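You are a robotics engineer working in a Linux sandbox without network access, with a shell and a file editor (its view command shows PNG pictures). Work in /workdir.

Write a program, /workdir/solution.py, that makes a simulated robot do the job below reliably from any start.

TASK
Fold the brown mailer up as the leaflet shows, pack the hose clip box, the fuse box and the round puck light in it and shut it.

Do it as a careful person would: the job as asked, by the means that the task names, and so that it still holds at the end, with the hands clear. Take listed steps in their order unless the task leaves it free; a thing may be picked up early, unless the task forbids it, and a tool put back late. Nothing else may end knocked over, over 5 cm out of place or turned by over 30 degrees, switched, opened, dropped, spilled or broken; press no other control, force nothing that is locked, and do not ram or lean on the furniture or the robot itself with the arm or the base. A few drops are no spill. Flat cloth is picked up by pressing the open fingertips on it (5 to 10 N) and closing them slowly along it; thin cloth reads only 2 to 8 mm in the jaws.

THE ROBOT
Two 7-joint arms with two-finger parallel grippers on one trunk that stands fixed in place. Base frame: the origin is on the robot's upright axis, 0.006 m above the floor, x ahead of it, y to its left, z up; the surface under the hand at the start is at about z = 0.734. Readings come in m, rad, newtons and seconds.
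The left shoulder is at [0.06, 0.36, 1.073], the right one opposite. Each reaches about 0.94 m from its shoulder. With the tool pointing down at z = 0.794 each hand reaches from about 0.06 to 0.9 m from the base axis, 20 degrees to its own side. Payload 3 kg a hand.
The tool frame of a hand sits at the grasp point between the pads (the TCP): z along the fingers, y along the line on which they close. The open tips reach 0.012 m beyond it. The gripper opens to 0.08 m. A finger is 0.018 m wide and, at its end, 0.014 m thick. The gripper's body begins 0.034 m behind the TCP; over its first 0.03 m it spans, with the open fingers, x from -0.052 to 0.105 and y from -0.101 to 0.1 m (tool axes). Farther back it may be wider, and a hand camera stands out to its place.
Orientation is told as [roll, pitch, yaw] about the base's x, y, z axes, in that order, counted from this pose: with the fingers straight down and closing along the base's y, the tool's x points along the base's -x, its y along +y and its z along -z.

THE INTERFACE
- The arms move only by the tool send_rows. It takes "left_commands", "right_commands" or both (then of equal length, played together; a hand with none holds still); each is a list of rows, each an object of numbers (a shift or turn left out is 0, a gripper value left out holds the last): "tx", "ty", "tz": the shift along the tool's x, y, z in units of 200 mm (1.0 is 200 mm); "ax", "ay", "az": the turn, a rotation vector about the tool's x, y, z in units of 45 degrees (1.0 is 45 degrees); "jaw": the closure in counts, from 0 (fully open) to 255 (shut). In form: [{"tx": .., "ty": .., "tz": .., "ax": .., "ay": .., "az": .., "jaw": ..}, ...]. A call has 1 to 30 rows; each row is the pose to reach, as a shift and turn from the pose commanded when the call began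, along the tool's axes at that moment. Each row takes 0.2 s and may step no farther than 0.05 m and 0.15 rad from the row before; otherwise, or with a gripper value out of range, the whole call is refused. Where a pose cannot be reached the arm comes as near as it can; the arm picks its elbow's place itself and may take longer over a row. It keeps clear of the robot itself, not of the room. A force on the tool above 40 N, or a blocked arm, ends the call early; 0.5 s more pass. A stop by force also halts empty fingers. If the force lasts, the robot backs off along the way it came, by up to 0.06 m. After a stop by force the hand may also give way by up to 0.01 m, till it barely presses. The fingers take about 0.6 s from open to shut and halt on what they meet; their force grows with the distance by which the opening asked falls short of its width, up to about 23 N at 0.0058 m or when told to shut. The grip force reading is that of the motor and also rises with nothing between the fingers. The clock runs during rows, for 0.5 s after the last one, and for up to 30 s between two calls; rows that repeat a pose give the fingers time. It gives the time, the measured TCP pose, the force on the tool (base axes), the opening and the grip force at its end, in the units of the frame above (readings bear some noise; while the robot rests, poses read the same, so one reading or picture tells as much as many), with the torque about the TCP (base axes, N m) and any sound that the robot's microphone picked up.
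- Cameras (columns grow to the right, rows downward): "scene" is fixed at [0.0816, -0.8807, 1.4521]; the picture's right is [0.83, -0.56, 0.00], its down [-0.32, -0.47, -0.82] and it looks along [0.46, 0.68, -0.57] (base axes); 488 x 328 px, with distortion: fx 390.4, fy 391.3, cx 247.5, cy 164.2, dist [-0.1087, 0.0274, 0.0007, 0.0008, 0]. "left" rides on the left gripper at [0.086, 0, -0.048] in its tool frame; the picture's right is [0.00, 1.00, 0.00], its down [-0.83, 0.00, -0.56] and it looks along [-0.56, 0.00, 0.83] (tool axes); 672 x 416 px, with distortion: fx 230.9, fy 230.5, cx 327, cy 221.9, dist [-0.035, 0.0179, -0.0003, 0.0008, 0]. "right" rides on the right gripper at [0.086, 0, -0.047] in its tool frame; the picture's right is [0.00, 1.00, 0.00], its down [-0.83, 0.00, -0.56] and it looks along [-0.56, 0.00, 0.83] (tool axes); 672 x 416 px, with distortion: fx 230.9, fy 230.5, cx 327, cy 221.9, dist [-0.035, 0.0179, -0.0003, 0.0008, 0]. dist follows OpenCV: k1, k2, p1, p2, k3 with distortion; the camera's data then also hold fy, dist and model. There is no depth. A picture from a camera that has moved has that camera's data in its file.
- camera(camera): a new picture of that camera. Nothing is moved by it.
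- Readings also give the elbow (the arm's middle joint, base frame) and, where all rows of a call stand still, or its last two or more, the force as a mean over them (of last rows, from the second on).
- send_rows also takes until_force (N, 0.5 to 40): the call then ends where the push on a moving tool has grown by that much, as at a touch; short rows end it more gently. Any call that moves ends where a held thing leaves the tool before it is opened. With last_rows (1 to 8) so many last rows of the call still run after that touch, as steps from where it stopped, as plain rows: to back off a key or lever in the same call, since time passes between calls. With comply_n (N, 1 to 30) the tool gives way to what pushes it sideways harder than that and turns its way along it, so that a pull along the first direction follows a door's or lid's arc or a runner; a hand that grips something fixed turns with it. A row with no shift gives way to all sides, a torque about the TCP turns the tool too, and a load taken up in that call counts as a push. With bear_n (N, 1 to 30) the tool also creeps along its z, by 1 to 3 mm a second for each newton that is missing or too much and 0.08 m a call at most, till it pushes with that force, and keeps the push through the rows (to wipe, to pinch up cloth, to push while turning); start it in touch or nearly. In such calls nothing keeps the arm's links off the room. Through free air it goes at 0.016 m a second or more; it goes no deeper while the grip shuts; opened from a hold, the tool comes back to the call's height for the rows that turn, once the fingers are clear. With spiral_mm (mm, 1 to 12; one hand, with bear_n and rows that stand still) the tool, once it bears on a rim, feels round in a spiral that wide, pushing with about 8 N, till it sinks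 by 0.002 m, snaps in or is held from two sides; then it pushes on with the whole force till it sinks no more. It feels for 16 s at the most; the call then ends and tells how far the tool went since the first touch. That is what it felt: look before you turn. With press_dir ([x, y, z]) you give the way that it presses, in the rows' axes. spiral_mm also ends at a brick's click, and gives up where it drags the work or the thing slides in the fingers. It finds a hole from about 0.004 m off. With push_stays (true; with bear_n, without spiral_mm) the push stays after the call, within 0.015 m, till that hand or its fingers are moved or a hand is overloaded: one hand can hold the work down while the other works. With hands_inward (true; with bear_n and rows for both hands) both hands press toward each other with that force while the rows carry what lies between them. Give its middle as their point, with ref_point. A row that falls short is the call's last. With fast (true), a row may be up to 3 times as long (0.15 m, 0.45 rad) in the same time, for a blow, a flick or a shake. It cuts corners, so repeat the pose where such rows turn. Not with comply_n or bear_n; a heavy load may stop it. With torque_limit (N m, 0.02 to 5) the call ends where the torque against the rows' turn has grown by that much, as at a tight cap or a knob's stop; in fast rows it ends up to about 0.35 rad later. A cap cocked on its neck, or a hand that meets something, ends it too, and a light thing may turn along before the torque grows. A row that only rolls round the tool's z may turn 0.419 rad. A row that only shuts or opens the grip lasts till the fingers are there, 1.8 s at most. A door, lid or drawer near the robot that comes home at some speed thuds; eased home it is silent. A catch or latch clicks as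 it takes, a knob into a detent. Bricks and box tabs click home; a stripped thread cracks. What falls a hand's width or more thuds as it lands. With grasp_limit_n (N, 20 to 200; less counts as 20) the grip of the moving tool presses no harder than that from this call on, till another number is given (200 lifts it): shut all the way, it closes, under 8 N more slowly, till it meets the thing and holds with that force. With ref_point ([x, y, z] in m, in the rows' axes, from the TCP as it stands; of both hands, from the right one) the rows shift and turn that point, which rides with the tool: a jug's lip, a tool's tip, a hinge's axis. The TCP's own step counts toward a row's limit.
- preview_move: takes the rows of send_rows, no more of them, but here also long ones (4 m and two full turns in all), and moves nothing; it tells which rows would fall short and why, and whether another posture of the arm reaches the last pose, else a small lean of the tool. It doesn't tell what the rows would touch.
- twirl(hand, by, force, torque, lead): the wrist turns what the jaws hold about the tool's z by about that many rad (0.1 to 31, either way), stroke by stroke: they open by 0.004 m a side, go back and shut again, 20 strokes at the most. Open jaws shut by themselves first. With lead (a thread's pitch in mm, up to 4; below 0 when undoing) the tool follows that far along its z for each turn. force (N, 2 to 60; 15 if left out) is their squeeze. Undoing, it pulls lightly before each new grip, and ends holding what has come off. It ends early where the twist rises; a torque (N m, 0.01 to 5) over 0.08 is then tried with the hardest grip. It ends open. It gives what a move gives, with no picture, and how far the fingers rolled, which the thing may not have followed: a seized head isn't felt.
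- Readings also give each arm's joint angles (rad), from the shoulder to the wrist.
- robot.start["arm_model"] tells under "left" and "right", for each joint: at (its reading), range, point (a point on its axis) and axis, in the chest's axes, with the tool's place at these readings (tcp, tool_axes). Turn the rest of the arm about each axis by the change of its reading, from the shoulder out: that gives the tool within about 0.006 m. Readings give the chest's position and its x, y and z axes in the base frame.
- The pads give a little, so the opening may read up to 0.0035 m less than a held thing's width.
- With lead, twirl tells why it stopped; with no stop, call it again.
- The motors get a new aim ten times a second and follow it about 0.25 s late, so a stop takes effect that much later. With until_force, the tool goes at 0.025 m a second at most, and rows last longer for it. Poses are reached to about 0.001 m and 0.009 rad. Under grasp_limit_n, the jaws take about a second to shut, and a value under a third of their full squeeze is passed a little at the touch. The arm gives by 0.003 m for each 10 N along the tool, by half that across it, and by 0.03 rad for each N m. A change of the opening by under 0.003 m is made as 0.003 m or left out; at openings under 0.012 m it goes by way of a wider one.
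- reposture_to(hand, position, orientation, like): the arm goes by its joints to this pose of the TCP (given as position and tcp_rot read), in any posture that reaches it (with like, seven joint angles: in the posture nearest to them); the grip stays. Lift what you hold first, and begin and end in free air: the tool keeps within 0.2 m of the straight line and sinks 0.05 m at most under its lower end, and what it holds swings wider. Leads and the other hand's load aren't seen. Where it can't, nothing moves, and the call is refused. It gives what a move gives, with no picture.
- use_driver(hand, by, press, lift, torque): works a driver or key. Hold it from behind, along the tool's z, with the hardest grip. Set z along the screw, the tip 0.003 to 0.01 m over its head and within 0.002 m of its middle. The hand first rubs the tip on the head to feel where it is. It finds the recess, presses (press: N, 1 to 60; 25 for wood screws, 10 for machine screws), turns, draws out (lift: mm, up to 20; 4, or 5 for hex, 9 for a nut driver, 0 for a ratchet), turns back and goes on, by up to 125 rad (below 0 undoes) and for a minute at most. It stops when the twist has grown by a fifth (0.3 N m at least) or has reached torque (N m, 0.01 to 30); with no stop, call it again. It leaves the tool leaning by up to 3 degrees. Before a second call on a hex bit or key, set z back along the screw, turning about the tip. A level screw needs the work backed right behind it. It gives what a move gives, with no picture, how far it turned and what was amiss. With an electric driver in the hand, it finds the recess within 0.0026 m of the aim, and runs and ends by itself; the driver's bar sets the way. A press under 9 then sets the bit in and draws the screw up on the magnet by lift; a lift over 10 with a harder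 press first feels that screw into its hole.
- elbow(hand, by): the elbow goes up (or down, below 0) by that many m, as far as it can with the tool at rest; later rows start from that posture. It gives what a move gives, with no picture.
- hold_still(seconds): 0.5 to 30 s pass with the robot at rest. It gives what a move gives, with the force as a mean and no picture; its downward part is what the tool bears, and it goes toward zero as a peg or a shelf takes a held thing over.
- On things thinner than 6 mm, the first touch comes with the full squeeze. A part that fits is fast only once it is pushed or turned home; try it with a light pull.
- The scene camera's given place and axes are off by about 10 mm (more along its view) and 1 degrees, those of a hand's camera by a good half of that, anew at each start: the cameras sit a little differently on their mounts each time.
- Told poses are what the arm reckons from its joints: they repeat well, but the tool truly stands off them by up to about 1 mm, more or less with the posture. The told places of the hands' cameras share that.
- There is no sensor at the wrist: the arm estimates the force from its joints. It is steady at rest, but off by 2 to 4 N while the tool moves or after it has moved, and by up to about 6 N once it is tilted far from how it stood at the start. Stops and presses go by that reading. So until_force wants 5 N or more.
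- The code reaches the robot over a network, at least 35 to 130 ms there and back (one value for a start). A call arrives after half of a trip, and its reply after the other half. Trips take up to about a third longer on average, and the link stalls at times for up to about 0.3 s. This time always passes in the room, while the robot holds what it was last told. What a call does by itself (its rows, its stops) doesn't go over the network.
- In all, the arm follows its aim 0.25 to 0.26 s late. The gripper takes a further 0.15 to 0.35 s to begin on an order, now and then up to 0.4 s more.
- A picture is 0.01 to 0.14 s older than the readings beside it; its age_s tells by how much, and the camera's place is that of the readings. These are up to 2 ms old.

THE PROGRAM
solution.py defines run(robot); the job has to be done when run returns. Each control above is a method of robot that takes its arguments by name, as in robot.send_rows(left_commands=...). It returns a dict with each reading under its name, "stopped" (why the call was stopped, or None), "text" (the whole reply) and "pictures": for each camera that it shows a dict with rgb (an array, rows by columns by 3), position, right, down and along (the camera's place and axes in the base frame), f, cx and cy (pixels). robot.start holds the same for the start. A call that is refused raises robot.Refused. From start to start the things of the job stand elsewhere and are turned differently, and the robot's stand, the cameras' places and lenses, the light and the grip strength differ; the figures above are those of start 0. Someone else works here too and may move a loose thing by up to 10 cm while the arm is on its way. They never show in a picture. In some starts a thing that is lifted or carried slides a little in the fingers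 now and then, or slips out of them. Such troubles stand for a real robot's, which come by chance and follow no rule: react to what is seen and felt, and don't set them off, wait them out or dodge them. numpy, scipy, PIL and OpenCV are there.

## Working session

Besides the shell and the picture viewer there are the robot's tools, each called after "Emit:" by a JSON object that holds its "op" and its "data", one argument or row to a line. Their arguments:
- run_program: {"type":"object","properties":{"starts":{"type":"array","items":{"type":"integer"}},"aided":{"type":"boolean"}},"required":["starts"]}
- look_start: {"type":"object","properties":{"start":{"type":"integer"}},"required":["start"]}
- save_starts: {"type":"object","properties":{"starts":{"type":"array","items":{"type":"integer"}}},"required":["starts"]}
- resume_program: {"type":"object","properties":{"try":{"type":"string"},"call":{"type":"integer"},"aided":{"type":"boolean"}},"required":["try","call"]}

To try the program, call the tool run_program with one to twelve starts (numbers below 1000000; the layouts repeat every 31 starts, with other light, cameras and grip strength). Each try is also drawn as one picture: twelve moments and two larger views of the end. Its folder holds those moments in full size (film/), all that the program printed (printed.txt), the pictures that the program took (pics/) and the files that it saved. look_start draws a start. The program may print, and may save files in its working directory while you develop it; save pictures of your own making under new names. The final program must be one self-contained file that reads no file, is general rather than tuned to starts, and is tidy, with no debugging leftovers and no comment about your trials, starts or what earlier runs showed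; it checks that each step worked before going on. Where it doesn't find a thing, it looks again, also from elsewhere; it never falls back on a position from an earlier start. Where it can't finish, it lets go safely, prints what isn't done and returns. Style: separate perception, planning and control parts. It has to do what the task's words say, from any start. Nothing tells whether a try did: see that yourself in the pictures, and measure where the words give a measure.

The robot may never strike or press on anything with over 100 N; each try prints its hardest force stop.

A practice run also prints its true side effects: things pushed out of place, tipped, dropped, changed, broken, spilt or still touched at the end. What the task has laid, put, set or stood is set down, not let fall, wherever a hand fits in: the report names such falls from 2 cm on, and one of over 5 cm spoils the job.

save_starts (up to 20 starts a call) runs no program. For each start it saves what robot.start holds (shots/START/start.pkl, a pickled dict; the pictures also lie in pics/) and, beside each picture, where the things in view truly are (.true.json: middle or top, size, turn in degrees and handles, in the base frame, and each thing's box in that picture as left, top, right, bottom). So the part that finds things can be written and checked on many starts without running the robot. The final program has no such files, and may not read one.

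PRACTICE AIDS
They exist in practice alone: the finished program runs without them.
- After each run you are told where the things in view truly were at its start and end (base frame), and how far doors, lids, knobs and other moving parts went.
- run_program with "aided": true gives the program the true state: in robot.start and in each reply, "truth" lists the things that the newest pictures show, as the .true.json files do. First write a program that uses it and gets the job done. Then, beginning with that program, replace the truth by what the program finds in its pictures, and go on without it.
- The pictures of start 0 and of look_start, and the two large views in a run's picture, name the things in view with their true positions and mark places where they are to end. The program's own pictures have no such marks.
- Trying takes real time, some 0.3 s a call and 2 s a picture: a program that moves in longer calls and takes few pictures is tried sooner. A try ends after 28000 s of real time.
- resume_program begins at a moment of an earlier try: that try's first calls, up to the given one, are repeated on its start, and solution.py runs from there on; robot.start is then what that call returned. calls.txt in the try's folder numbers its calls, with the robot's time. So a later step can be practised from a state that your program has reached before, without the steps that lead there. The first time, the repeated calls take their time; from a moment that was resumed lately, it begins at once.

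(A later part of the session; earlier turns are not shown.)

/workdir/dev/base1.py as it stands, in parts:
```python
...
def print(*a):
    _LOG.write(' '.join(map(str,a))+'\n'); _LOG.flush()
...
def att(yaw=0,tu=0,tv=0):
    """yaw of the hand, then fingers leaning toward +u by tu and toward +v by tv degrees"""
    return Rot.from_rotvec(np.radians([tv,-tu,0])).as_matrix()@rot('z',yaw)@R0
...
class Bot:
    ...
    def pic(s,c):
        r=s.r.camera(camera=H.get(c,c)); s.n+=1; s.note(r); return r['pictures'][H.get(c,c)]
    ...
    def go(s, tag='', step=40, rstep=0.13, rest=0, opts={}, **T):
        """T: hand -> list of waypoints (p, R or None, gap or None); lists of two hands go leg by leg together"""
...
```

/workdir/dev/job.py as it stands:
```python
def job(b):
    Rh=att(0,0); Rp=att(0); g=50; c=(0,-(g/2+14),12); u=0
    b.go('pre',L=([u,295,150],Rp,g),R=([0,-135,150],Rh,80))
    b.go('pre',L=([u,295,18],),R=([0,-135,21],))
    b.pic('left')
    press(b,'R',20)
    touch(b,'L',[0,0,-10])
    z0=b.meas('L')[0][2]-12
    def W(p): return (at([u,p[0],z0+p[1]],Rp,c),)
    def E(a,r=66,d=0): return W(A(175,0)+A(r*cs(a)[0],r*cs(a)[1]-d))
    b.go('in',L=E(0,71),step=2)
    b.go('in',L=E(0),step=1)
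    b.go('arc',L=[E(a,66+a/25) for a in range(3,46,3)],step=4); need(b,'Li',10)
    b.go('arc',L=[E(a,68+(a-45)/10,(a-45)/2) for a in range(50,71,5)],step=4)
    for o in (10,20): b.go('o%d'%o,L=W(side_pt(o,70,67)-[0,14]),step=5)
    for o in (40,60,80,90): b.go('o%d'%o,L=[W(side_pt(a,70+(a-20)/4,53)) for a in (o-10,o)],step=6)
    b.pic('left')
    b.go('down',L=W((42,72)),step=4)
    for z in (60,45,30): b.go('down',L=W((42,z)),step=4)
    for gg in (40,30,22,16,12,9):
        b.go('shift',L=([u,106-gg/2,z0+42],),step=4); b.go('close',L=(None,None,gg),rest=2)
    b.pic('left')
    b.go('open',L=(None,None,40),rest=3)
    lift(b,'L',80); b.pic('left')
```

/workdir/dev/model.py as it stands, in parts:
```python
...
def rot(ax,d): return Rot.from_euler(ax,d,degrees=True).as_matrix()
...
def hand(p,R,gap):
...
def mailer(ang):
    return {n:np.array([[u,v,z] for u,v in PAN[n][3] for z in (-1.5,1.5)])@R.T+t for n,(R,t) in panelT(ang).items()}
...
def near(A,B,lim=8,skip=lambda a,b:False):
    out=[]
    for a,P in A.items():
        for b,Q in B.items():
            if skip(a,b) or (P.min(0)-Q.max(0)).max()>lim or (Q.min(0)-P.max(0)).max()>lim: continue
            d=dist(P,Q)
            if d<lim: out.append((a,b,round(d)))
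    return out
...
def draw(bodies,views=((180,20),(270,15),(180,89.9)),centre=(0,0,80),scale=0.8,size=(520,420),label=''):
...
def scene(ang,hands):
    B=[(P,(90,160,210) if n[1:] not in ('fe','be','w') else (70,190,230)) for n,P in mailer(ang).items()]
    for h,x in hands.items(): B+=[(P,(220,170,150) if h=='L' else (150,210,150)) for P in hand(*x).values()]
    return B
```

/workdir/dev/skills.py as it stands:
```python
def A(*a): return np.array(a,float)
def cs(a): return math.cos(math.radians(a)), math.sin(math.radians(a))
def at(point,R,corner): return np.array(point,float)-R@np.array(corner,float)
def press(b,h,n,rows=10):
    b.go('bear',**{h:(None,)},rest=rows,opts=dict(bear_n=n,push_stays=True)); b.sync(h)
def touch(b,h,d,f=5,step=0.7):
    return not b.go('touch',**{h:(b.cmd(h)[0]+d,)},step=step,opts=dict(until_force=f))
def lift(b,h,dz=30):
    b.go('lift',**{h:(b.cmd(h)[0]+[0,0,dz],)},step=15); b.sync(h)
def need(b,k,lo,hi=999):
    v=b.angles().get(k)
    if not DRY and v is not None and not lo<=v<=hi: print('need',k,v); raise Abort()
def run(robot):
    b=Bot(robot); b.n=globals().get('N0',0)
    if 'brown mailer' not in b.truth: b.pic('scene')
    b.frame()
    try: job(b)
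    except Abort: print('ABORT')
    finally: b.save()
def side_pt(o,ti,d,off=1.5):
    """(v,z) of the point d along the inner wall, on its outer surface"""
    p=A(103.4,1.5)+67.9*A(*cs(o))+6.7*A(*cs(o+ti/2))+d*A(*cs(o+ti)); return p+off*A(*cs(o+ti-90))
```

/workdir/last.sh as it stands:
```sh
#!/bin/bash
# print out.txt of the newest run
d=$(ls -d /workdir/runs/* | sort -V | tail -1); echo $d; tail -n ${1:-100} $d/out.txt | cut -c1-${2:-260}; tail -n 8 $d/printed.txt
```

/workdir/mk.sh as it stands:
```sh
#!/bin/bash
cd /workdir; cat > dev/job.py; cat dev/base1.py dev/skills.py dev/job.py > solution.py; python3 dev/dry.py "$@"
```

Emit:
{"op": "run_program", "data": {
  "starts": [13],
  "aided": true
}}

```text
start 13: the program ran to its end; ended at 60 s after 36 calls; force stops 0; side effects: parcel is still touched; parcel right roll is still touched; parcel right inner is still touched; picture: runs/018_start13/film.png
truly, at the start (base frame, m): brown mailer middle [0.492, -0.014, 0.737], turned -86.0 degrees; hose clip box middle [0.46, -0.398, 0.745], turned -21.0 degrees; brown mailer inside top [0.496, -0.014, 0.738], turned -86.0 degrees; fuse box middle [0.667, 0.331, 0.744], turned 136.0 degrees; round puck light middle [0.771, 0.165, 0.744], turned 132.0 degrees; brown mailer left inner wall middle [0.475, 0.197, 0.737], turned to 0.0 degrees (shut 90.0, open 0.0); brown mailer left back ear middle [0.578, 0.122, 0.737], turned to 0.0 degrees (shut 90.0, open 0.0); brown mailer left wall top middle [0.478, 0.16, 0.737], turned to 0.0 degrees (shut 90.0, open 0.0); brown mailer left lid wing middle [0.677, 0.118, 0.737], turned to 0.0 degrees (shut 90.0, open 0.0); brown mailer left outer wall middle [0.481, 0.123, 0.737], turned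 to 0.0 degrees (shut 90.0, open 0.0); brown mailer right inner wall middle [0.508, -0.225, 0.737], turned to 0.0 degrees (shut 90.0, open 0.0); brown mailer right wall top middle [0.505, -0.188, 0.737], turned to 0.0 degrees (shut 90.0, open 0.0); brown mailer right outer wall middle [0.502, -0.151, 0.737], turned to 0.0 degrees (shut 90.0, open 0.0); brown mailer right front ear middle [0.405, -0.15, 0.737], turned to -0.0 degrees (shut 90.0, open 0.0); brown mailer right back ear middle [0.598, -0.135, 0.737], turned to 0.0 degrees (shut 90.0, open 0.0); brown mailer left front ear middle [0.385, 0.107, 0.737], turned to -0.0 degrees (shut 90.0, open 0.0)
truly, at the end (base frame, m): brown mailer middle [0.493, -0.014, 0.737], turned -86.0 degrees; hose clip box middle [0.46, -0.398, 0.745], turned -21.0 degrees; brown mailer inside top [0.497, -0.014, 0.738], turned -86.0 degrees; fuse box middle [0.667, 0.331, 0.744], turned 136.0 degrees; round puck light middle [0.771, 0.165, 0.744], turned 132.0 degrees; brown mailer right outer wall middle [0.503, -0.151, 0.737], turned to -0.0 degrees (shut 90.0, open 0.0); brown mailer right wall top middle [0.506, -0.189, 0.737], turned to -0.1 degrees (shut 90.0, open 0.0); brown mailer left inner wall middle [0.484, 0.103, 0.811], turned to 92.6 degrees (shut 90.0, open 0.0); brown mailer left wall top middle [0.481, 0.132, 0.794], turned to 9.7 degrees (shut 90.0, open 0.0); brown mailer right inner wall middle [0.509, -0.225, 0.737], turned to 0.1 degrees (shut 90.0, open 0.0); brown mailer left outer wall middle [0.483, 0.11, 0.764], turned to 52.7 degrees (shut 90.0, open 0.0); brown mailer right back ear middle [0.599, -0.135, 0.737], turned to 0.8 degrees (shut 90.0, open 0.0); brown mailer right front ear middle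 [0.406, -0.15, 0.737], turned to 0.8 degrees (shut 90.0, open 0.0); brown mailer left back ear middle [0.579, 0.122, 0.737], turned to 0.0 degrees (shut 90.0, open 0.0); brown mailer left front ear middle [0.386, 0.107, 0.737], turned to -0.0 degrees (shut 90.0, open 0.0); brown mailer front wall middle [0.395, -0.022, 0.737], turned to 0.0 degrees (shut 90.0, open 0.0)
truly, parts that move: brown mailer left inner wall turns from 90 (shut) to 0 (open) degrees: 0 at the start, 0 to 154.3 on the way, 92.6 at the end; brown mailer left back ear turns from 90 (shut) to 0 (open) degrees: 0 at the start, 0 to 0 on the way, 0 at the end; brown mailer left wall top turns from 90 (shut) to 0 (open) degrees: 0 at the start, 0 to 22.4 on the way, 9.7 at the end; brown mailer left lid wing turns from 90 (shut) to 0 (open) degrees: 0 at the start, 0 to 0 on the way, 0 at the end; brown mailer left outer wall turns from 90 (shut) to 0 (open) degrees: 0 at the start, 0 to 100.9 on the way, 52.7 at the end; brown mailer right inner wall turns from 90 (shut) to 0 (open) degrees: 0 at the start, 0 to 0.1 on the way, 0.1 at the end; brown mailer right wall top turns from 90 (shut) to 0 (open) degrees: 0 at the start, -0.1 to 0 on the way, -0.1 at the end; brown mailer right outer wall turns from 90 (shut) to 0 (open) degrees: 0 at the start, 0 to 0 on the way, -0 at the end
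```

```bash
cd /workdir && ./last.sh 50
```

```text
/workdir/runs/018_start13
[1] pre L(0 295 150.6) F(-1 1 -0) g49.9 R(0 -135 150.2) F(0 0 -2) g80.0 |M 0 0 2 y0 t0| 
[2] pre L(0 295 18.1) F(-3 0 0) g49.9 R(0 -135 20.6) F(1 1 -0) g80.0 |M 0 0 2 y0 t0| 
[4] bear R(1 -135 15.2) F(-5 -2 18) g80.0 |M 0 0 2 y0 t0| 
[5] touch L(-1 295 12.6) F(-1 0 -0) g49.9 |M 0 0 2 y0 t0|  stopped in row 13 (left hand): TOUCH
[6] in L(1 285 12.7) F(-2 3 1) g49.9 |M 0 0 2 y0 t0| 
[7] in L(0 282 12.7) F(1 9 0) g49.1 |M 0 0 2 y0 t0| 
[8] arc L(1 263 61.2) F(-2 8 2) g49.1 |M 0 0 2 y0 t0| Li=23 Lt=21
[9] arc L(1 238 66.6) F(0 5 1) g49.5 |M 0 0 2 y0 t0| Li=51 Lt=21
[10] o10 L(1 227 82.1) F(-2 4 -2) g49.9 |M 0 0 2 y0 t0| Li=50 Lo=10 Lt=21
[11] o20 L(1 211 96.2) F(-1 3 -2) g49.9 |M 0 0 2 y0 t0| Li=50 Lo=20 Lt=21
[12] o40 L(1 175 113.4) F(-2 3 -1) g49.9 |M 0 0 2 y0 t0| Li=54 Lo=40 Lt=21
[13] o60 L(1 135 115.2) F(-0 5 -0) g49.9 |M 0 0 2 y0 t0| Li=59 Lo=61 Lt=21
[14] o80 L(1 99 102.4) F(-1 4 2) g49.9 |M 0 0 2 y0 t0| Li=64 Lo=81 Lt=21
[15] o90 L(1 85 90.9) F(-1 2 2) g49.9 |M 0 0 2 y0 t0| Li=68 Lo=91 Lt=20
[17] down L(1 80 85.1) F(-1 2 4) g49.9 |M 0 0 2 y0 t0| Li=71 Lo=94 Lt=20
[18] down L(0 81 73.2) F(-1 2 3) g49.9 |M 0 0 2 y0 t0| Li=87 Lo=96 Lt=20
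[19] down L(1 81 58.2) F(-1 1 4) g49.9 |M 0 0 2 y0 t0| Li=104 Lo=101 Lt=20
[20] down L(1 81 42.5) F(-2 -0 2) g49.9 |M 0 0 2 y0 t0| Li=119 Lo=88 Lt=19
[21] shift L(1 86 42.6) F(-2 -1 -0) g50.3 |M 0 0 2 y0 t0| Li=121 Lo=81 Lt=18
[22] close L(1 86 42.8) F(-1 1 -1) g38.2 |M 0 0 2 y0 t0| Li=128 Lo=89 Lt=16
[23] shift L(1 91 43.2) F(-1 -1 -1) g38.6 |M 0 0 2 y0 t0| Li=132 Lo=83 Lt=16
[24] close L(1 91 42.8) F(-1 -1 0) g28.9 |M 0 0 2 y0 t0| Li=136 Lo=89 Lt=17
[25] shift L(1 94 42.8) F(-3 -0 0) g28.9 |M 0 0 2 y0 t0| Li=139 Lo=84 Lt=17
[26] close L(1 94 42.5) F(-2 -0 1) g21.1 |M 0 0 2 y0 t0| Li=144 Lo=89 Lt=17
[27] shift L(1 98 42.8) F(-1 -1 -1) g21.1 |M 0 0 2 y0 t0| Li=146 Lo=85 Lt=17
[28] close L(1 97 42.9) F(-2 -0 -2) g15.6 |M 0 0 2 y0 t0| Li=151 Lo=88 Lt=16
[29] shift L(1 100 42.4) F(-2 0 -2) g15.2 |M 0 0 2 y0 t0| Li=152 Lo=86 Lt=16
[30] close L(1 100 42.6) F(-2 0 -1) g12.1 |M 0 0 2 y0 t0| Li=154 Lo=88 Lt=18
[31] shift L(1 101 43.1) F(-2 -0 -1) g12.1 |M 0 0 2 y0 t0| Li=154 Lo=86 Lt=19
[32] close L(1 100 42.6) F(-2 1 1) g8.2 |M 0 0 2 y0 t0| Li=154 Lo=89 Lt=22
[34] open L(1 101 42.8) F(-2 1 -0) g40.6 |M 1 -0 2 y0 t0| Li=141 Lo=70 Lt=13
[35] lift L(1 101 123.0) F(-3 1 -3) g39.4 |M 1 -0 2 y0 t0| Li=93 Lo=53 Lt=10
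```

```bash
cd /workdir
./mk.sh 018 7 <<'E'
N0=7
def job(b):
    Rp=att(0); g=50; c=(0,-(g/2+14),12); u=0; z0=0.6
    def W(p): return (at([u,p[0],z0+p[1]],Rp,c),)
    b.go('arc',L=[W(side_pt(a/4,a,68-5+a/10)) for a in range(0,31,3)],step=4)
    b.go('rel',L=[W(side_pt(a/4,a,68-3)) for a in (24,18,12)]+[W((256,16))],step=6)
    b.go('re',L=[W((256,1)),W((244.5,1))],step=6)
    for o,ti in ((5,20),(12,30),(20,37),(30,41),(40,45),(50,50),(60,60)):
        b.go('o%d'%o,L=W(side_pt(o,ti,67.5)-[0,5+o/7]),step=4)
    for o,ti in ((70,70),(80,80),(90,90)): b.go('o%d'%o,L=W(side_pt(o,ti,53)),step=6)
    for z in (60,45,30): b.go('down',L=W((44,z)),step=4)
    for gg in (40,30,22,16,12,9):
        b.go('shift',L=([u,106-gg/2,z0+42],),step=4); b.go('close',L=(None,None,gg),rest=2)
    b.go('open',L=(None,None,40),rest=3)
    lift(b,'L',80); b.pic('left')
E
```

```text
dry: calls 31 time 30
```

Emit:
{"op": "resume_program", "data": {
  "try": "018_start13",
  "call": 7,
  "aided": true
}}

```text
start 13: the program ran to its end; ended at 43 s after 14 calls; force stops 0; side effects: parcel is still touched; parcel right roll is still touched; parcel right inner is still touched; parcel left roll is still touched; picture: runs/019_start13/film.png
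truly, at the start (base frame, m): brown mailer middle [0.492, -0.014, 0.737], turned -86.0 degrees; hose clip box middle [0.46, -0.398, 0.745], turned -21.0 degrees; brown mailer inside top [0.496, -0.014, 0.738], turned -86.0 degrees; fuse box middle [0.667, 0.331, 0.744], turned 136.0 degrees; round puck light middle [0.771, 0.165, 0.744], turned 132.0 degrees; brown mailer left inner wall middle [0.475, 0.197, 0.737], turned to 0.0 degrees (shut 90.0, open 0.0); brown mailer left back ear middle [0.578, 0.122, 0.737], turned to 0.0 degrees (shut 90.0, open 0.0); brown mailer left wall top middle [0.478, 0.16, 0.737], turned to 0.0 degrees (shut 90.0, open 0.0); brown mailer left lid wing middle [0.677, 0.118, 0.737], turned to 0.0 degrees (shut 90.0, open 0.0); brown mailer left outer wall middle [0.481, 0.123, 0.737], turned to 0.0 degrees (shut 90.0, open 0.0); brown mailer right inner wall middle [0.508, -0.225, 0.737], turned to 0.0 degrees (shut 90.0, open 0.0); brown mailer right wall top middle [0.505, -0.188, 0.737], turned to 0.0 degrees (shut 90.0, open 0.0); brown mailer right outer wall middle [0.502, -0.151, 0.737], turned to 0.0 degrees (shut 90.0, open 0.0); brown mailer right front ear middle [0.405, -0.15, 0.737], turned to -0.0 degrees (shut 90.0, open 0.0); brown mailer right back ear middle [0.598, -0.135, 0.737], turned to 0.0 degrees (shut 90.0, open 0.0); brown mailer left front ear middle [0.385, 0.107, 0.737], turned to -0.0 degrees (shut 90.0, open 0.0)
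truly, at the end (base frame, m): brown mailer middle [0.493, -0.015, 0.737], turned -85.0 degrees; hose clip box middle [0.46, -0.398, 0.745], turned -21.0 degrees; brown mailer inside top [0.497, -0.014, 0.738], turned -85.0 degrees; fuse box middle [0.667, 0.331, 0.744], turned 136.0 degrees; round puck light middle [0.771, 0.165, 0.744], turned 132.0 degrees; brown mailer right outer wall middle [0.504, -0.152, 0.737], turned to -0.0 degrees (shut 90.0, open 0.0); brown mailer left inner wall middle [0.487, 0.061, 0.799], turned to 1.7 degrees (shut 90.0, open 0.0); brown mailer left wall top middle [0.484, 0.097, 0.803], turned to 106.0 degrees (shut 90.0, open 0.0); brown mailer right wall top middle [0.507, -0.189, 0.737], turned to -0.1 degrees (shut 90.0, open 0.0); brown mailer left outer wall middle [0.484, 0.094, 0.771], turned to 79.4 degrees (shut 90.0, open 0.0); brown mailer right inner wall middle [0.509, -0.226, 0.737], turned to 0.1 degrees (shut 90.0, open 0.0); brown mailer right back ear middle [0.599, -0.136, 0.737], turned to 0.0 degrees (shut 90.0, open 0.0); brown mailer right front ear middle [0.406, -0.151, 0.737], turned to 0.0 degrees (shut 90.0, open 0.0); brown mailer left back ear middle [0.579, 0.121, 0.737], turned to 0.0 degrees (shut 90.0, open 0.0); brown mailer back wall middle [0.591, -0.007, 0.737], turned to 0.0 degrees (shut 90.0, open 0.0); brown mailer front wall middle [0.395, -0.023, 0.737], turned to 0.0 degrees (shut 90.0, open 0.0)
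truly, parts that move: brown mailer left inner wall turns from 90 (shut) to 0 (open) degrees: 0 at the start, 0 to 14.7 on the way, 1.7 at the end; brown mailer left back ear turns from 90 (shut) to 0 (open) degrees: 0 at the start, 0 to 0 on the way, 0 at the end; brown mailer left wall top turns from 90 (shut) to 0 (open) degrees: 0 at the start, 0 to 106 on the way, 106 at the end; brown mailer left lid wing turns from 90 (shut) to 0 (open) degrees: 0 at the start, 0 to 0 on the way, 0 at the end; brown mailer left outer wall turns from 90 (shut) to 0 (open) degrees: 0 at the start, 0 to 79.4 on the way, 79.4 at the end; brown mailer right inner wall turns from 90 (shut) to 0 (open) degrees: 0 at the start, 0 to 0.1 on the way, 0.1 at the end; brown mailer right wall top turns from 90 (shut) to 0 (open) degrees: 0 at the start, -0.1 to 0 on the way, -0.1 at the end; brown mailer right outer wall turns from 90 (shut) to 0 (open) degrees: 0 at the start, 0 to 0 on the way, -0 at the end
```

```bash
cd /workdir && ./last.sh 50
```

```text
/workdir/runs/019_start13
[8] arc L(1 269 64.3) F(-1 6 -2) g49.5 |M 1 -1 2 y1 t0| Li=13 Lo=9 Lt=13
[9] rel L(0 292 28.5) F(-1 0 -0) g49.9 |M 1 -1 2 y1 t0| 
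[10] re L(0 282 13.1) F(-1 4 -0) g49.9 |M 1 -1 2 y1 t0| 
[11] o5 L(0 277 42.7) F(-3 5 -2) g49.5 |M 1 -1 2 y1 t0| Li=6 Lo=6 Lt=7
[12] o12 L(0 265 68.7) F(-0 7 -1) g49.5 |M 1 -1 2 y1 t0| Li=14 Lo=10 Lt=15
[13] o20 L(0 248 89.2) F(-1 4 0) g49.5 |M 1 -1 2 y1 t0| Li=15 Lo=14 Lt=29
[14] o30 L(1 227 106.9) F(-2 3 -1) g49.9 |M 1 -1 2 y1 t0| Li=13 Lo=22 Lt=39
[15] o40 L(0 203 119.7) F(-2 5 -2) g49.9 |M 1 -1 2 y1 t0| Li=12 Lo=30 Lt=47
[16] o50 L(1 176 127.1) F(-1 4 0) g49.9 |M 1 -1 2 y1 t0| Li=12 Lo=40 Lt=54
[17] o60 L(1 142 124.9) F(-1 3 0) g49.9 |M 1 -1 2 y1 t0| Li=11 Lo=51 Lt=66
[18] o70 L(1 123 119.7) F(-2 3 1) g49.9 |M 1 -1 2 y1 t0| Li=11 Lo=59 Lt=71
[19] o80 L(1 99 106.3) F(-0 3 1) g49.9 |M 1 -1 2 y1 t0| Li=10 Lo=69 Lt=79
[20] o90 L(0 82 88.6) F(-2 3 2) g49.9 |M 1 -1 2 y1 t0| Li=10 Lo=79 Lt=87
[21] down L(1 81 81.1) F(-6 5 21) g50.3 |M 1 -1 2 y1 t0| Li=2 Lo=79 Lt=106
ABORT
```

```bash
cd /workdir && python3 - <<'E'
s=open('dev/skills.py').read()
s=s[:s.index('def side_pt')]+'''def side_pt(o,t,i,d,off=1.5):
    """(v,z) of the point d along the inner wall, on its outer surface"""
    p=A(103.4,1.5)+67.9*A(*cs(o))+6.7*A(*cs(o+t))+d*A(*cs(o+t+i)); return p+off*A(*cs(o+t+i-90))
'''
open('dev/skills.py','w').write(s)
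E
./mk.sh 019 17 <<'E'
N0=17
def job(b):
    Rp=att(0); g=64; c=(0,-(g/2+14),12); u=0; z0=0.6
    def W(p): return (at([u,p[0],z0+p[1]],Rp,c),Rp,g)
    b.go('rel',L=[W(side_pt(45,55,5,68)),W(side_pt(30,35,0,72)),W((215,95))],step=12)
    b.go('re',L=[W((215,70)),W((190,72))],step=12)
    for o,t in ((35,45),(55,60),(75,70),(90,80)): b.go('o%d'%o,L=W(side_pt(o,t,10,50)),step=8)
    for z in (60,45,30): b.go('down',L=W((46,z)),step=4)
    for gg in (50,40,30,22,16,12,9):
        b.go('shift',L=([u,max(92,105-gg/2),z0+42],),step=4); b.go('close',L=(None,None,gg),rest=2)
    b.go('open',L=(None,None,40),rest=3)
    lift(b,'L',80); b.pic('left')
E
```

```text
dry: calls 26 time 18
```

Emit:
{"op": "resume_program", "data": {
  "try": "019_start13",
  "call": 17,
  "aided": true
}}

```text
start 13: the program ran to its end; ended at 74 s after 26 calls; force stops 0; side effects: parcel is still touched; parcel right roll is still touched; parcel right inner is still touched; picture: runs/020_start13/film.png
truly, at the start (base frame, m): brown mailer middle [0.492, -0.014, 0.737], turned -86.0 degrees; hose clip box middle [0.46, -0.398, 0.745], turned -21.0 degrees; brown mailer inside top [0.496, -0.014, 0.738], turned -86.0 degrees; fuse box middle [0.667, 0.331, 0.744], turned 136.0 degrees; round puck light middle [0.771, 0.165, 0.744], turned 132.0 degrees; brown mailer left inner wall middle [0.475, 0.197, 0.737], turned to 0.0 degrees (shut 90.0, open 0.0); brown mailer left back ear middle [0.578, 0.122, 0.737], turned to 0.0 degrees (shut 90.0, open 0.0); brown mailer left wall top middle [0.478, 0.16, 0.737], turned to 0.0 degrees (shut 90.0, open 0.0); brown mailer left lid wing middle [0.677, 0.118, 0.737], turned to 0.0 degrees (shut 90.0, open 0.0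); brown mailer left outer wall middle [0.481, 0.123, 0.737], turned to 0.0 degrees (shut 90.0, open 0.0); brown mailer right inner wall middle [0.508, -0.225, 0.737], turned to 0.0 degrees (shut 90.0, open 0.0); brown mailer right wall top middle [0.505, -0.188, 0.737], turned to 0.0 degrees (shut 90.0, open 0.0); brown mailer right outer wall middle [0.502, -0.151, 0.737], turned to 0.0 degrees (shut 90.0, open 0.0); brown mailer right front ear middle [0.405, -0.15, 0.737], turned to -0.0 degrees (shut 90.0, open 0.0); brown mailer right back ear middle [0.598, -0.135, 0.737], turned to 0.0 degrees (shut 90.0, open 0.0); brown mailer left front ear middle [0.385, 0.107, 0.737], turned to -0.0 degrees (shut 90.0, open 0.0)
truly, at the end (base frame, m): brown mailer middle [0.493, -0.015, 0.737], turned -86.0 degrees; hose clip box middle [0.46, -0.398, 0.745], turned -21.0 degrees; brown mailer inside top [0.497, -0.014, 0.738], turned -86.0 degrees; fuse box middle [0.667, 0.331, 0.744], turned 136.0 degrees; round puck light middle [0.771, 0.165, 0.744], turned 132.0 degrees; brown mailer right outer wall middle [0.504, -0.152, 0.737], turned to -0.0 degrees (shut 90.0, open 0.0); brown mailer right wall top middle [0.507, -0.189, 0.737], turned to -0.1 degrees (shut 90.0, open 0.0); brown mailer right inner wall middle [0.509, -0.226, 0.737], turned to 0.1 degrees (shut 90.0, open 0.0); brown mailer right back ear middle [0.599, -0.136, 0.737], turned to 0.0 degrees (shut 90.0, open 0.0); brown mailer right front ear middle [0.407, -0.151, 0.737], turned to 0.0 degrees (shut 90.0, open 0.0); brown mailer left outer wall middle [0.482, 0.122, 0.744], turned to 12.4 degrees (shut 90.0, open 0.0); brown mailer left inner wall middle [0.477, 0.183, 0.78], turned to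 -0.3 degrees (shut 90.0, open 0.0); brown mailer left wall top middle [0.48, 0.157, 0.754], turned to 33.1 degrees (shut 90.0, open 0.0); brown mailer left front ear middle [0.386, 0.106, 0.737], turned to 0.0 degrees (shut 90.0, open 0.0); brown mailer left back ear middle [0.579, 0.121, 0.737], turned to 0.0 degrees (shut 90.0, open 0.0); brown mailer front wall middle [0.395, -0.022, 0.737], turned to 0.0 degrees (shut 90.0, open 0.0)
truly, parts that move: brown mailer left inner wall turns from 90 (shut) to 0 (open) degrees: 0 at the start, -0.3 to 14.7 on the way, -0.3 at the end; brown mailer left back ear turns from 90 (shut) to 0 (open) degrees: 0 at the start, 0 to 0 on the way, 0 at the end; brown mailer left wall top turns from 90 (shut) to 0 (open) degrees: 0 at the start, 0 to 65.6 on the way, 33.1 at the end; brown mailer left lid wing turns from 90 (shut) to 0 (open) degrees: 0 at the start, 0 to 0 on the way, 0 at the end; brown mailer left outer wall turns from 90 (shut) to 0 (open) degrees: 0 at the start, 0 to 51 on the way, 12.4 at the end; brown mailer right inner wall turns from 90 (shut) to 0 (open) degrees: 0 at the start, 0 to 0.1 on the way, 0.1 at the end; brown mailer right wall top turns from 90 (shut) to 0 (open) degrees: 0 at the start, -0.1 to 0 on the way, -0.1 at the end; brown mailer right outer wall turns from 90 (shut) to 0 (open) degrees: 0 at the start, 0 to 0 on the way, -0 at the end
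```

```bash
cd /workdir && ./last.sh 50
```

```text
/workdir/runs/020_start13
[18] rel L(-0 261 107.1) F(-1 -1 -0) g64.0 |M 0 0 2 y0 t0| Lo=19 Lt=30
[19] re L(-0 236 84.8) F(-1 5 1) g63.6 |M 0 0 2 y-1 t0| Li=10 Lt=66
[20] o35 L(-1 207 109.7) F(-1 2 -2) g64.0 |M 0 0 2 y-1 t0| Lo=12 Lt=33
[21] o55 L(-0 158 117.2) F(-1 2 -1) g64.0 |M 0 0 2 y-1 t0| Lo=12 Lt=33
[22] o75 L(0 116 105.4) F(-2 2 0) g64.0 |M 0 0 2 y-1 t0| Lo=12 Lt=33
[23] o90 L(-0 92 84.6) F(-2 3 1) g64.0 |M 0 0 2 y-1 t0| Lo=12 Lt=33
[24] down L(-0 92 72.8) F(-1 2 1) g64.0 |M 0 0 2 y-1 t0| Lo=12 Lt=33
[25] down L(-0 91 57.8) F(-1 1 1) g64.0 |M 0 0 2 y-1 t0| Lo=12 Lt=33
[26] down L(-0 92 42.1) F(-1 2 2) g64.0 |M 0 0 2 y-1 t0| Lo=12 Lt=33
[27] shift L(-0 92 42.4) F(-1 2 2) g64.0 |M 0 0 2 y-1 t0| Lo=12 Lt=33
[28] close L(-0 92 42.6) F(-1 2 2) g49.9 |M 0 0 2 y-1 t0| Lo=12 Lt=33
[29] shift L(-0 92 42.6) F(-1 2 2) g49.9 |M 0 0 2 y-1 t0| Lo=12 Lt=33
[30] close L(-1 92 42.7) F(-1 2 2) g39.8 |M 0 0 2 y-1 t0| Lo=12 Lt=33
[31] shift L(-1 92 42.7) F(-1 2 2) g39.8 |M 0 0 2 y-1 t0| Lo=12 Lt=33
[32] close L(-1 92 42.0) F(-1 2 1) g30.0 |M 0 0 2 y-1 t0| Lo=12 Lt=33
[33] shift L(-0 93 42.2) F(-2 0 1) g30.0 |M 0 0 2 y-1 t0| Lo=12 Lt=33
[34] close L(-1 93 42.4) F(-2 0 1) g21.8 |M 0 0 2 y-1 t0| Lo=12 Lt=33
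[35] shift L(0 96 42.5) F(-1 -1 -0) g21.8 |M 0 0 2 y-1 t0| Lo=12 Lt=33
[36] close L(-0 96 42.7) F(-1 -1 -0) g16.0 |M 0 0 2 y-1 t0| Lo=12 Lt=33
[37] shift L(-0 99 42.0) F(-1 -0 -0) g16.0 |M 0 0 2 y-1 t0| Lo=12 Lt=33
[38] close L(-1 98 42.3) F(-1 -0 -0) g12.1 |M 0 0 2 y-1 t0| Lo=12 Lt=33
[39] shift L(-0 100 42.4) F(-0 -1 -1) g12.1 |M 0 0 2 y-1 t0| Lo=12 Lt=33
[40] close L(-0 101 42.9) F(-0 -1 -1) g9.7 |M 0 0 2 y-1 t0| Lo=12 Lt=33
[41] open L(-0 101 42.1) F(0 -0 -1) g39.8 |M 0 0 2 y-1 t0| Lo=12 Lt=33
[42] lift L(-0 100 122.9) F(0 1 -3) g39.8 |M 0 0 2 y-1 t0| Lo=12 Lt=33
```

```bash
cd /workdir && ./mk.sh 019 17 <<'E'
N0=17
def job(b):
    Rp=att(0); g=64; c=(0,-(g/2+14),12); u=0; z0=0.6
    def W(p): return (at([u,p[0],z0+p[1]],Rp,c),Rp,g)
    b.go('rel',L=[W(side_pt(45,55,5,68)),W(side_pt(30,35,0,72)),W((235,95)),W((235,60)),W((217,60))],step=12)
    for o,t in ((25,40),(35,45)): b.go('o%d'%o,L=W(side_pt(o,t,8,68)-[0,20]),step=8)
    for o,t in ((55,60),(75,70),(90,80)): b.go('o%d'%o,L=[W(side_pt(o-k*9,t-k*6,10,48)) for k in (1,0)],step=8); need(b,'Lo',o-15)
    for z in (60,45,30): b.go('down',L=W((46,z)),step=4)
    for gg in (50,40,30,22,16,12,9):
        b.quiet=True; b.go('shift',L=([u,max(92,105-gg/2),z0+42],),step=4); b.quiet=False; b.go('close',L=(None,None,gg),rest=2)
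    b.go('open',L=(None,None,40),rest=3)
    lift(b,'L',80); b.pic('left')
E
```

```text
dry: calls 26 time 19
```

Emit:
{"op": "resume_program", "data": {
  "try": "019_start13",
  "call": 17,
  "aided": true
}}

```text
start 13: the program ran to its end; ended at 76 s after 26 calls; force stops 0; side effects: parcel is still touched; parcel right roll is still touched; parcel right inner is still touched; picture: runs/021_start13/film.png
truly, at the start (base frame, m): brown mailer middle [0.492, -0.014, 0.737], turned -86.0 degrees; hose clip box middle [0.46, -0.398, 0.745], turned -21.0 degrees; brown mailer inside top [0.496, -0.014, 0.738], turned -86.0 degrees; fuse box middle [0.667, 0.331, 0.744], turned 136.0 degrees; round puck light middle [0.771, 0.165, 0.744], turned 132.0 degrees; brown mailer left inner wall middle [0.475, 0.197, 0.737], turned to 0.0 degrees (shut 90.0, open 0.0); brown mailer left back ear middle [0.578, 0.122, 0.737], turned to 0.0 degrees (shut 90.0, open 0.0); brown mailer left wall top middle [0.478, 0.16, 0.737], turned to 0.0 degrees (shut 90.0, open 0.0); brown mailer left lid wing middle [0.677, 0.118, 0.737], turned to 0.0 degrees (shut 90.0, open 0.0); brown mailer left outer wall middle [0.481, 0.123, 0.737], turned to 0.0 degrees (shut 90.0, open 0.0); brown mailer right inner wall middle [0.508, -0.225, 0.737], turned to 0.0 degrees (shut 90.0, open 0.0); brown mailer right wall top middle [0.505, -0.188, 0.737], turned to 0.0 degrees (shut 90.0, open 0.0); brown mailer right outer wall middle [0.502, -0.151, 0.737], turned to 0.0 degrees (shut 90.0, open 0.0); brown mailer right front ear middle [0.405, -0.15, 0.737], turned to -0.0 degrees (shut 90.0, open 0.0); brown mailer right back ear middle [0.598, -0.135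, 0.737], turned to 0.0 degrees (shut 90.0, open 0.0); brown mailer left front ear middle [0.385, 0.107, 0.737], turned to -0.0 degrees (shut 90.0, open 0.0)
truly, at the end (base frame, m): brown mailer middle [0.493, -0.015, 0.737], turned -86.0 degrees; hose clip box middle [0.46, -0.398, 0.745], turned -21.0 degrees; brown mailer inside top [0.497, -0.014, 0.738], turned -86.0 degrees; fuse box middle [0.667, 0.331, 0.744], turned 136.0 degrees; round puck light middle [0.771, 0.165, 0.744], turned 132.0 degrees; brown mailer right outer wall middle [0.504, -0.152, 0.737], turned to -0.0 degrees (shut 90.0, open 0.0); brown mailer right wall top middle [0.507, -0.189, 0.737], turned to -0.1 degrees (shut 90.0, open 0.0); brown mailer left inner wall middle [0.484, 0.097, 0.81], turned to 1.6 degrees (shut 90.0, open 0.0); brown mailer right inner wall middle [0.51, -0.226, 0.737], turned to 0.1 degrees (shut 90.0, open 0.0); brown mailer left wall top middle [0.482, 0.128, 0.791], turned to 97.1 degrees (shut 90.0, open 0.0); brown mailer left outer wall middle [0.483, 0.11, 0.763], turned to 50.6 degrees (shut 90.0, open 0.0); brown mailer right back ear middle [0.6, -0.135, 0.737], turned to 0.7 degrees (shut 90.0, open 0.0); brown mailer right front ear middle [0.407, -0.15, 0.737], turned to 0.7 degrees (shut 90.0, open 0.0); brown mailer left front ear middle [0.387, 0.106, 0.737], turned to 0.0 degrees (shut 90.0, open 0.0); brown mailer left back ear middle [0.579, 0.121, 0.737], turned to 0.0 degrees (shut 90.0, open 0.0); brown mailer front wall middle [0.396, -0.022, 0.737], turned to 0.0 degrees (shut 90.0, open 0.0)
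truly, parts that move: brown mailer left inner wall turns from 90 (shut) to 0 (open) degrees: 0 at the start, -5.6 to 11.1 on the way, 1.6 at the end; brown mailer left back ear turns from 90 (shut) to 0 (open) degrees: 0 at the start, 0 to 0 on the way, 0 at the end; brown mailer left wall top turns from 90 (shut) to 0 (open) degrees: 0 at the start, 0 to 160.6 on the way, 97.1 at the end; brown mailer left lid wing turns from 90 (shut) to 0 (open) degrees: 0 at the start, 0 to 0 on the way, 0 at the end; brown mailer left outer wall turns from 90 (shut) to 0 (open) degrees: 0 at the start, 0 to 96.4 on the way, 50.6 at the end; brown mailer right inner wall turns from 90 (shut) to 0 (open) degrees: 0 at the start, 0 to 0.1 on the way, 0.1 at the end; brown mailer right wall top turns from 90 (shut) to 0 (open) degrees: 0 at the start, -0.1 to 0 on the way, -0.1 at the end; brown mailer right outer wall turns from 90 (shut) to 0 (open) degrees: 0 at the start, 0 to 0.2 on the way, -0 at the end
```

```bash
cd /workdir && ./last.sh 50
```

```text
/workdir/runs/021_start13
[18] rel L(-1 263 72.5) F(-2 3 0) g64.0 |M 0 0 2 y0 t0| Lo=19 Lt=31
[19] o25 L(-0 235 93.2) F(-1 3 -1) g64.0 |M 0 0 2 y0 t0| Li=4 Lo=24 Lt=44
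[20] o35 L(-1 210 107.4) F(-1 2 -0) g64.0 |M 0 0 2 y0 t0| Li=5 Lo=34 Lt=48
[21] o55 L(-0 159 116.2) F(-3 2 1) g64.0 |M 0 0 2 y0 t0| Li=9 Lo=55 Lt=61
[22] o75 L(-0 118 105.4) F(-2 3 2) g64.0 |M 0 0 2 y0 t0| Li=10 Lo=75 Lt=70
[23] o90 L(-0 95 85.0) F(-1 2 3) g64.0 |M 0 0 2 y0 t0| Li=10 Lo=89 Lt=80
[24] down L(-0 92 73.1) F(-0 2 4) g64.0 |M 0 0 2 y0 t0| Li=10 Lo=93 Lt=93
[25] down L(0 92 58.4) F(-2 1 3) g64.0 |M 0 0 2 y0 t0| Li=9 Lo=96 Lt=110
[26] down L(-1 92 43.3) F(-1 1 3) g64.0 |M 0 0 2 y0 t0| Li=8 Lo=88 Lt=126
[28] close L(-1 92 42.9) F(-1 1 2) g49.9 |M 0 0 2 y0 t0| Li=9 Lo=77 Lt=133
[30] close L(-1 92 42.5) F(-1 1 2) g40.2 |M 0 0 2 y0 t0| Li=9 Lo=81 Lt=136
[32] close L(-0 92 42.9) F(-2 1 0) g31.2 |M 0 0 2 y0 t0| Li=7 Lo=86 Lt=141
[34] close L(-0 95 42.8) F(-2 3 1) g24.2 |M 0 0 2 y0 t0| Li=5 Lo=87 Lt=149
[36] close L(-0 97 43.5) F(-2 1 1) g21.8 |M 0 0 2 y0 t0| Li=-5 Lo=85 Lt=159
[38] close L(-0 98 43.8) F(-3 -3 1) g21.5 |M 0 0 2 y-1 t0| Li=-6 Lo=84 Lt=160
[40] close L(0 99 44.3) F(-2 -4 1) g21.1 |M 0 0 2 y-1 t0| Li=-5 Lo=84 Lt=160
[41] open L(0 99 44.4) F(-1 2 -0) g39.8 |M 0 0 2 y-1 t0| Li=4 Lo=73 Lt=143
[42] lift L(-0 100 122.2) F(-1 1 -2) g39.8 |M 0 0 2 y-1 t0| Li=2 Lo=51 Lt=97
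```

```bash
cd /workdir
cat > /tmp/t.py <<'E'
import sys; sys.path.insert(0,'dev')
from model import *
def A(*a): return np.array(a,float)
def cs(a): return math.cos(math.radians(a)), math.sin(math.radians(a))
def backear(e,r,z,tilt,B=84):
    y=min(e,90)
    R=rot('z',y)@att(-90,0,-tilt)
    hu=64+z*math.tan(math.radians(90-B))
    d=A(-cs(e)[1],cs(e)[0],0); n=A(cs(e)[0],cs(e)[1],0)
    p=A(hu,100,z)+r*d+1.5*n
    c=A(-9 if e>90 else 0,-54,12)
    return p-R@c,R,80
ims=[]
for e,r,z,t in [(-25,48,30,28),(0,48,30,28),(20,48,30,28),(45,48,32,28),(60,48,35,28),(75,48,38,28),(90,48,40,28),(100,42,44,28),(120,42,44,28),(152,42,44,28)]:
    ang=dict(F=90,B=84,tuck=18,Lfe=90,Lbe=max(e,-14),Rfe=90,Rbe=90)
    H=backear(e,r,z,t); hold=(A(-64,-80,60),att(90),3)
    print(e,H[0].round(),near(hand(*H),mailer(ang),12),near(hand(*H),hand(*hold),25),round(min(P[:,2].min() for P in hand(*H).values())))
    if e in(0,60,152): ims.append(draw(scene(ang,{'L':H,'R':hold}),views=((150,25),(90,10),(180,89.9)),scale=.8,size=(440,330),centre=(0,50,90)))
cv2.imwrite('pics/a.png',np.vstack(ims))
E
python3 /tmp/t.py
```

```text
-25 [140. 125.  41.] [('tip-', 'Lbe', 7), ('fin-', 'Lbe', 4)] [] 26
0 [123. 154.  41.] [('tip-', 'Lbe', 0), ('fin-', 'Lbe', 0), ('body', 'Lw', 11)] [] 26
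20 [101. 169.  41.] [('tip-', 'Lbe', 0), ('fin-', 'Lbe', 0)] [] 26
45 [ 69. 177.  43.] [('tip-', 'Lbe', 0), ('fin-', 'Lbe', 0), ('block', 'Lw', 5)] [] 28
60 [ 49. 175.  46.] [('tip-', 'Lbe', 0), ('fin-', 'Lbe', 0), ('body', 'Lfe', 6), ('block', 'Lw', 10)] [] 31
75 [ 31. 167.  49.] [('tip-', 'Lbe', 0), ('fin-', 'Lbe', 0), ('body', 'Lfe', 9)] [] 34
90 [ 15. 156.  51.] [('tip-', 'Lfe', 6), ('tip-', 'Lbe', 0), ('fin-', 'Lfe', 5), ('fin-', 'Lbe', 0)] [] 36
100 [ 13. 148.  50.] [('tip-', 'Lfe', 5), ('tip-', 'Lbe', 0), ('fin-', 'Lfe', 4), ('fin-', 'Lbe', 1), ('body', 'Lfe', 12)] [] 36
120 [ 18. 134.  50.] [('tip-', 'Lfe', 10), ('tip-', 'Lbe', 0), ('fin-', 'Lfe', 11), ('fin-', 'Lbe', 5)] [] 36
152 [ 34. 118.  50.] [('tip-', 'Lbe', 0), ('fin-', 'Lbe', 9), ('block', 'Lw', 11), ('cam', 'F', 4), ('cam', 'Lfe', 3), ('stalk', 'F', 9), ('stalk', 'Lfe', 8)] [] 36
```

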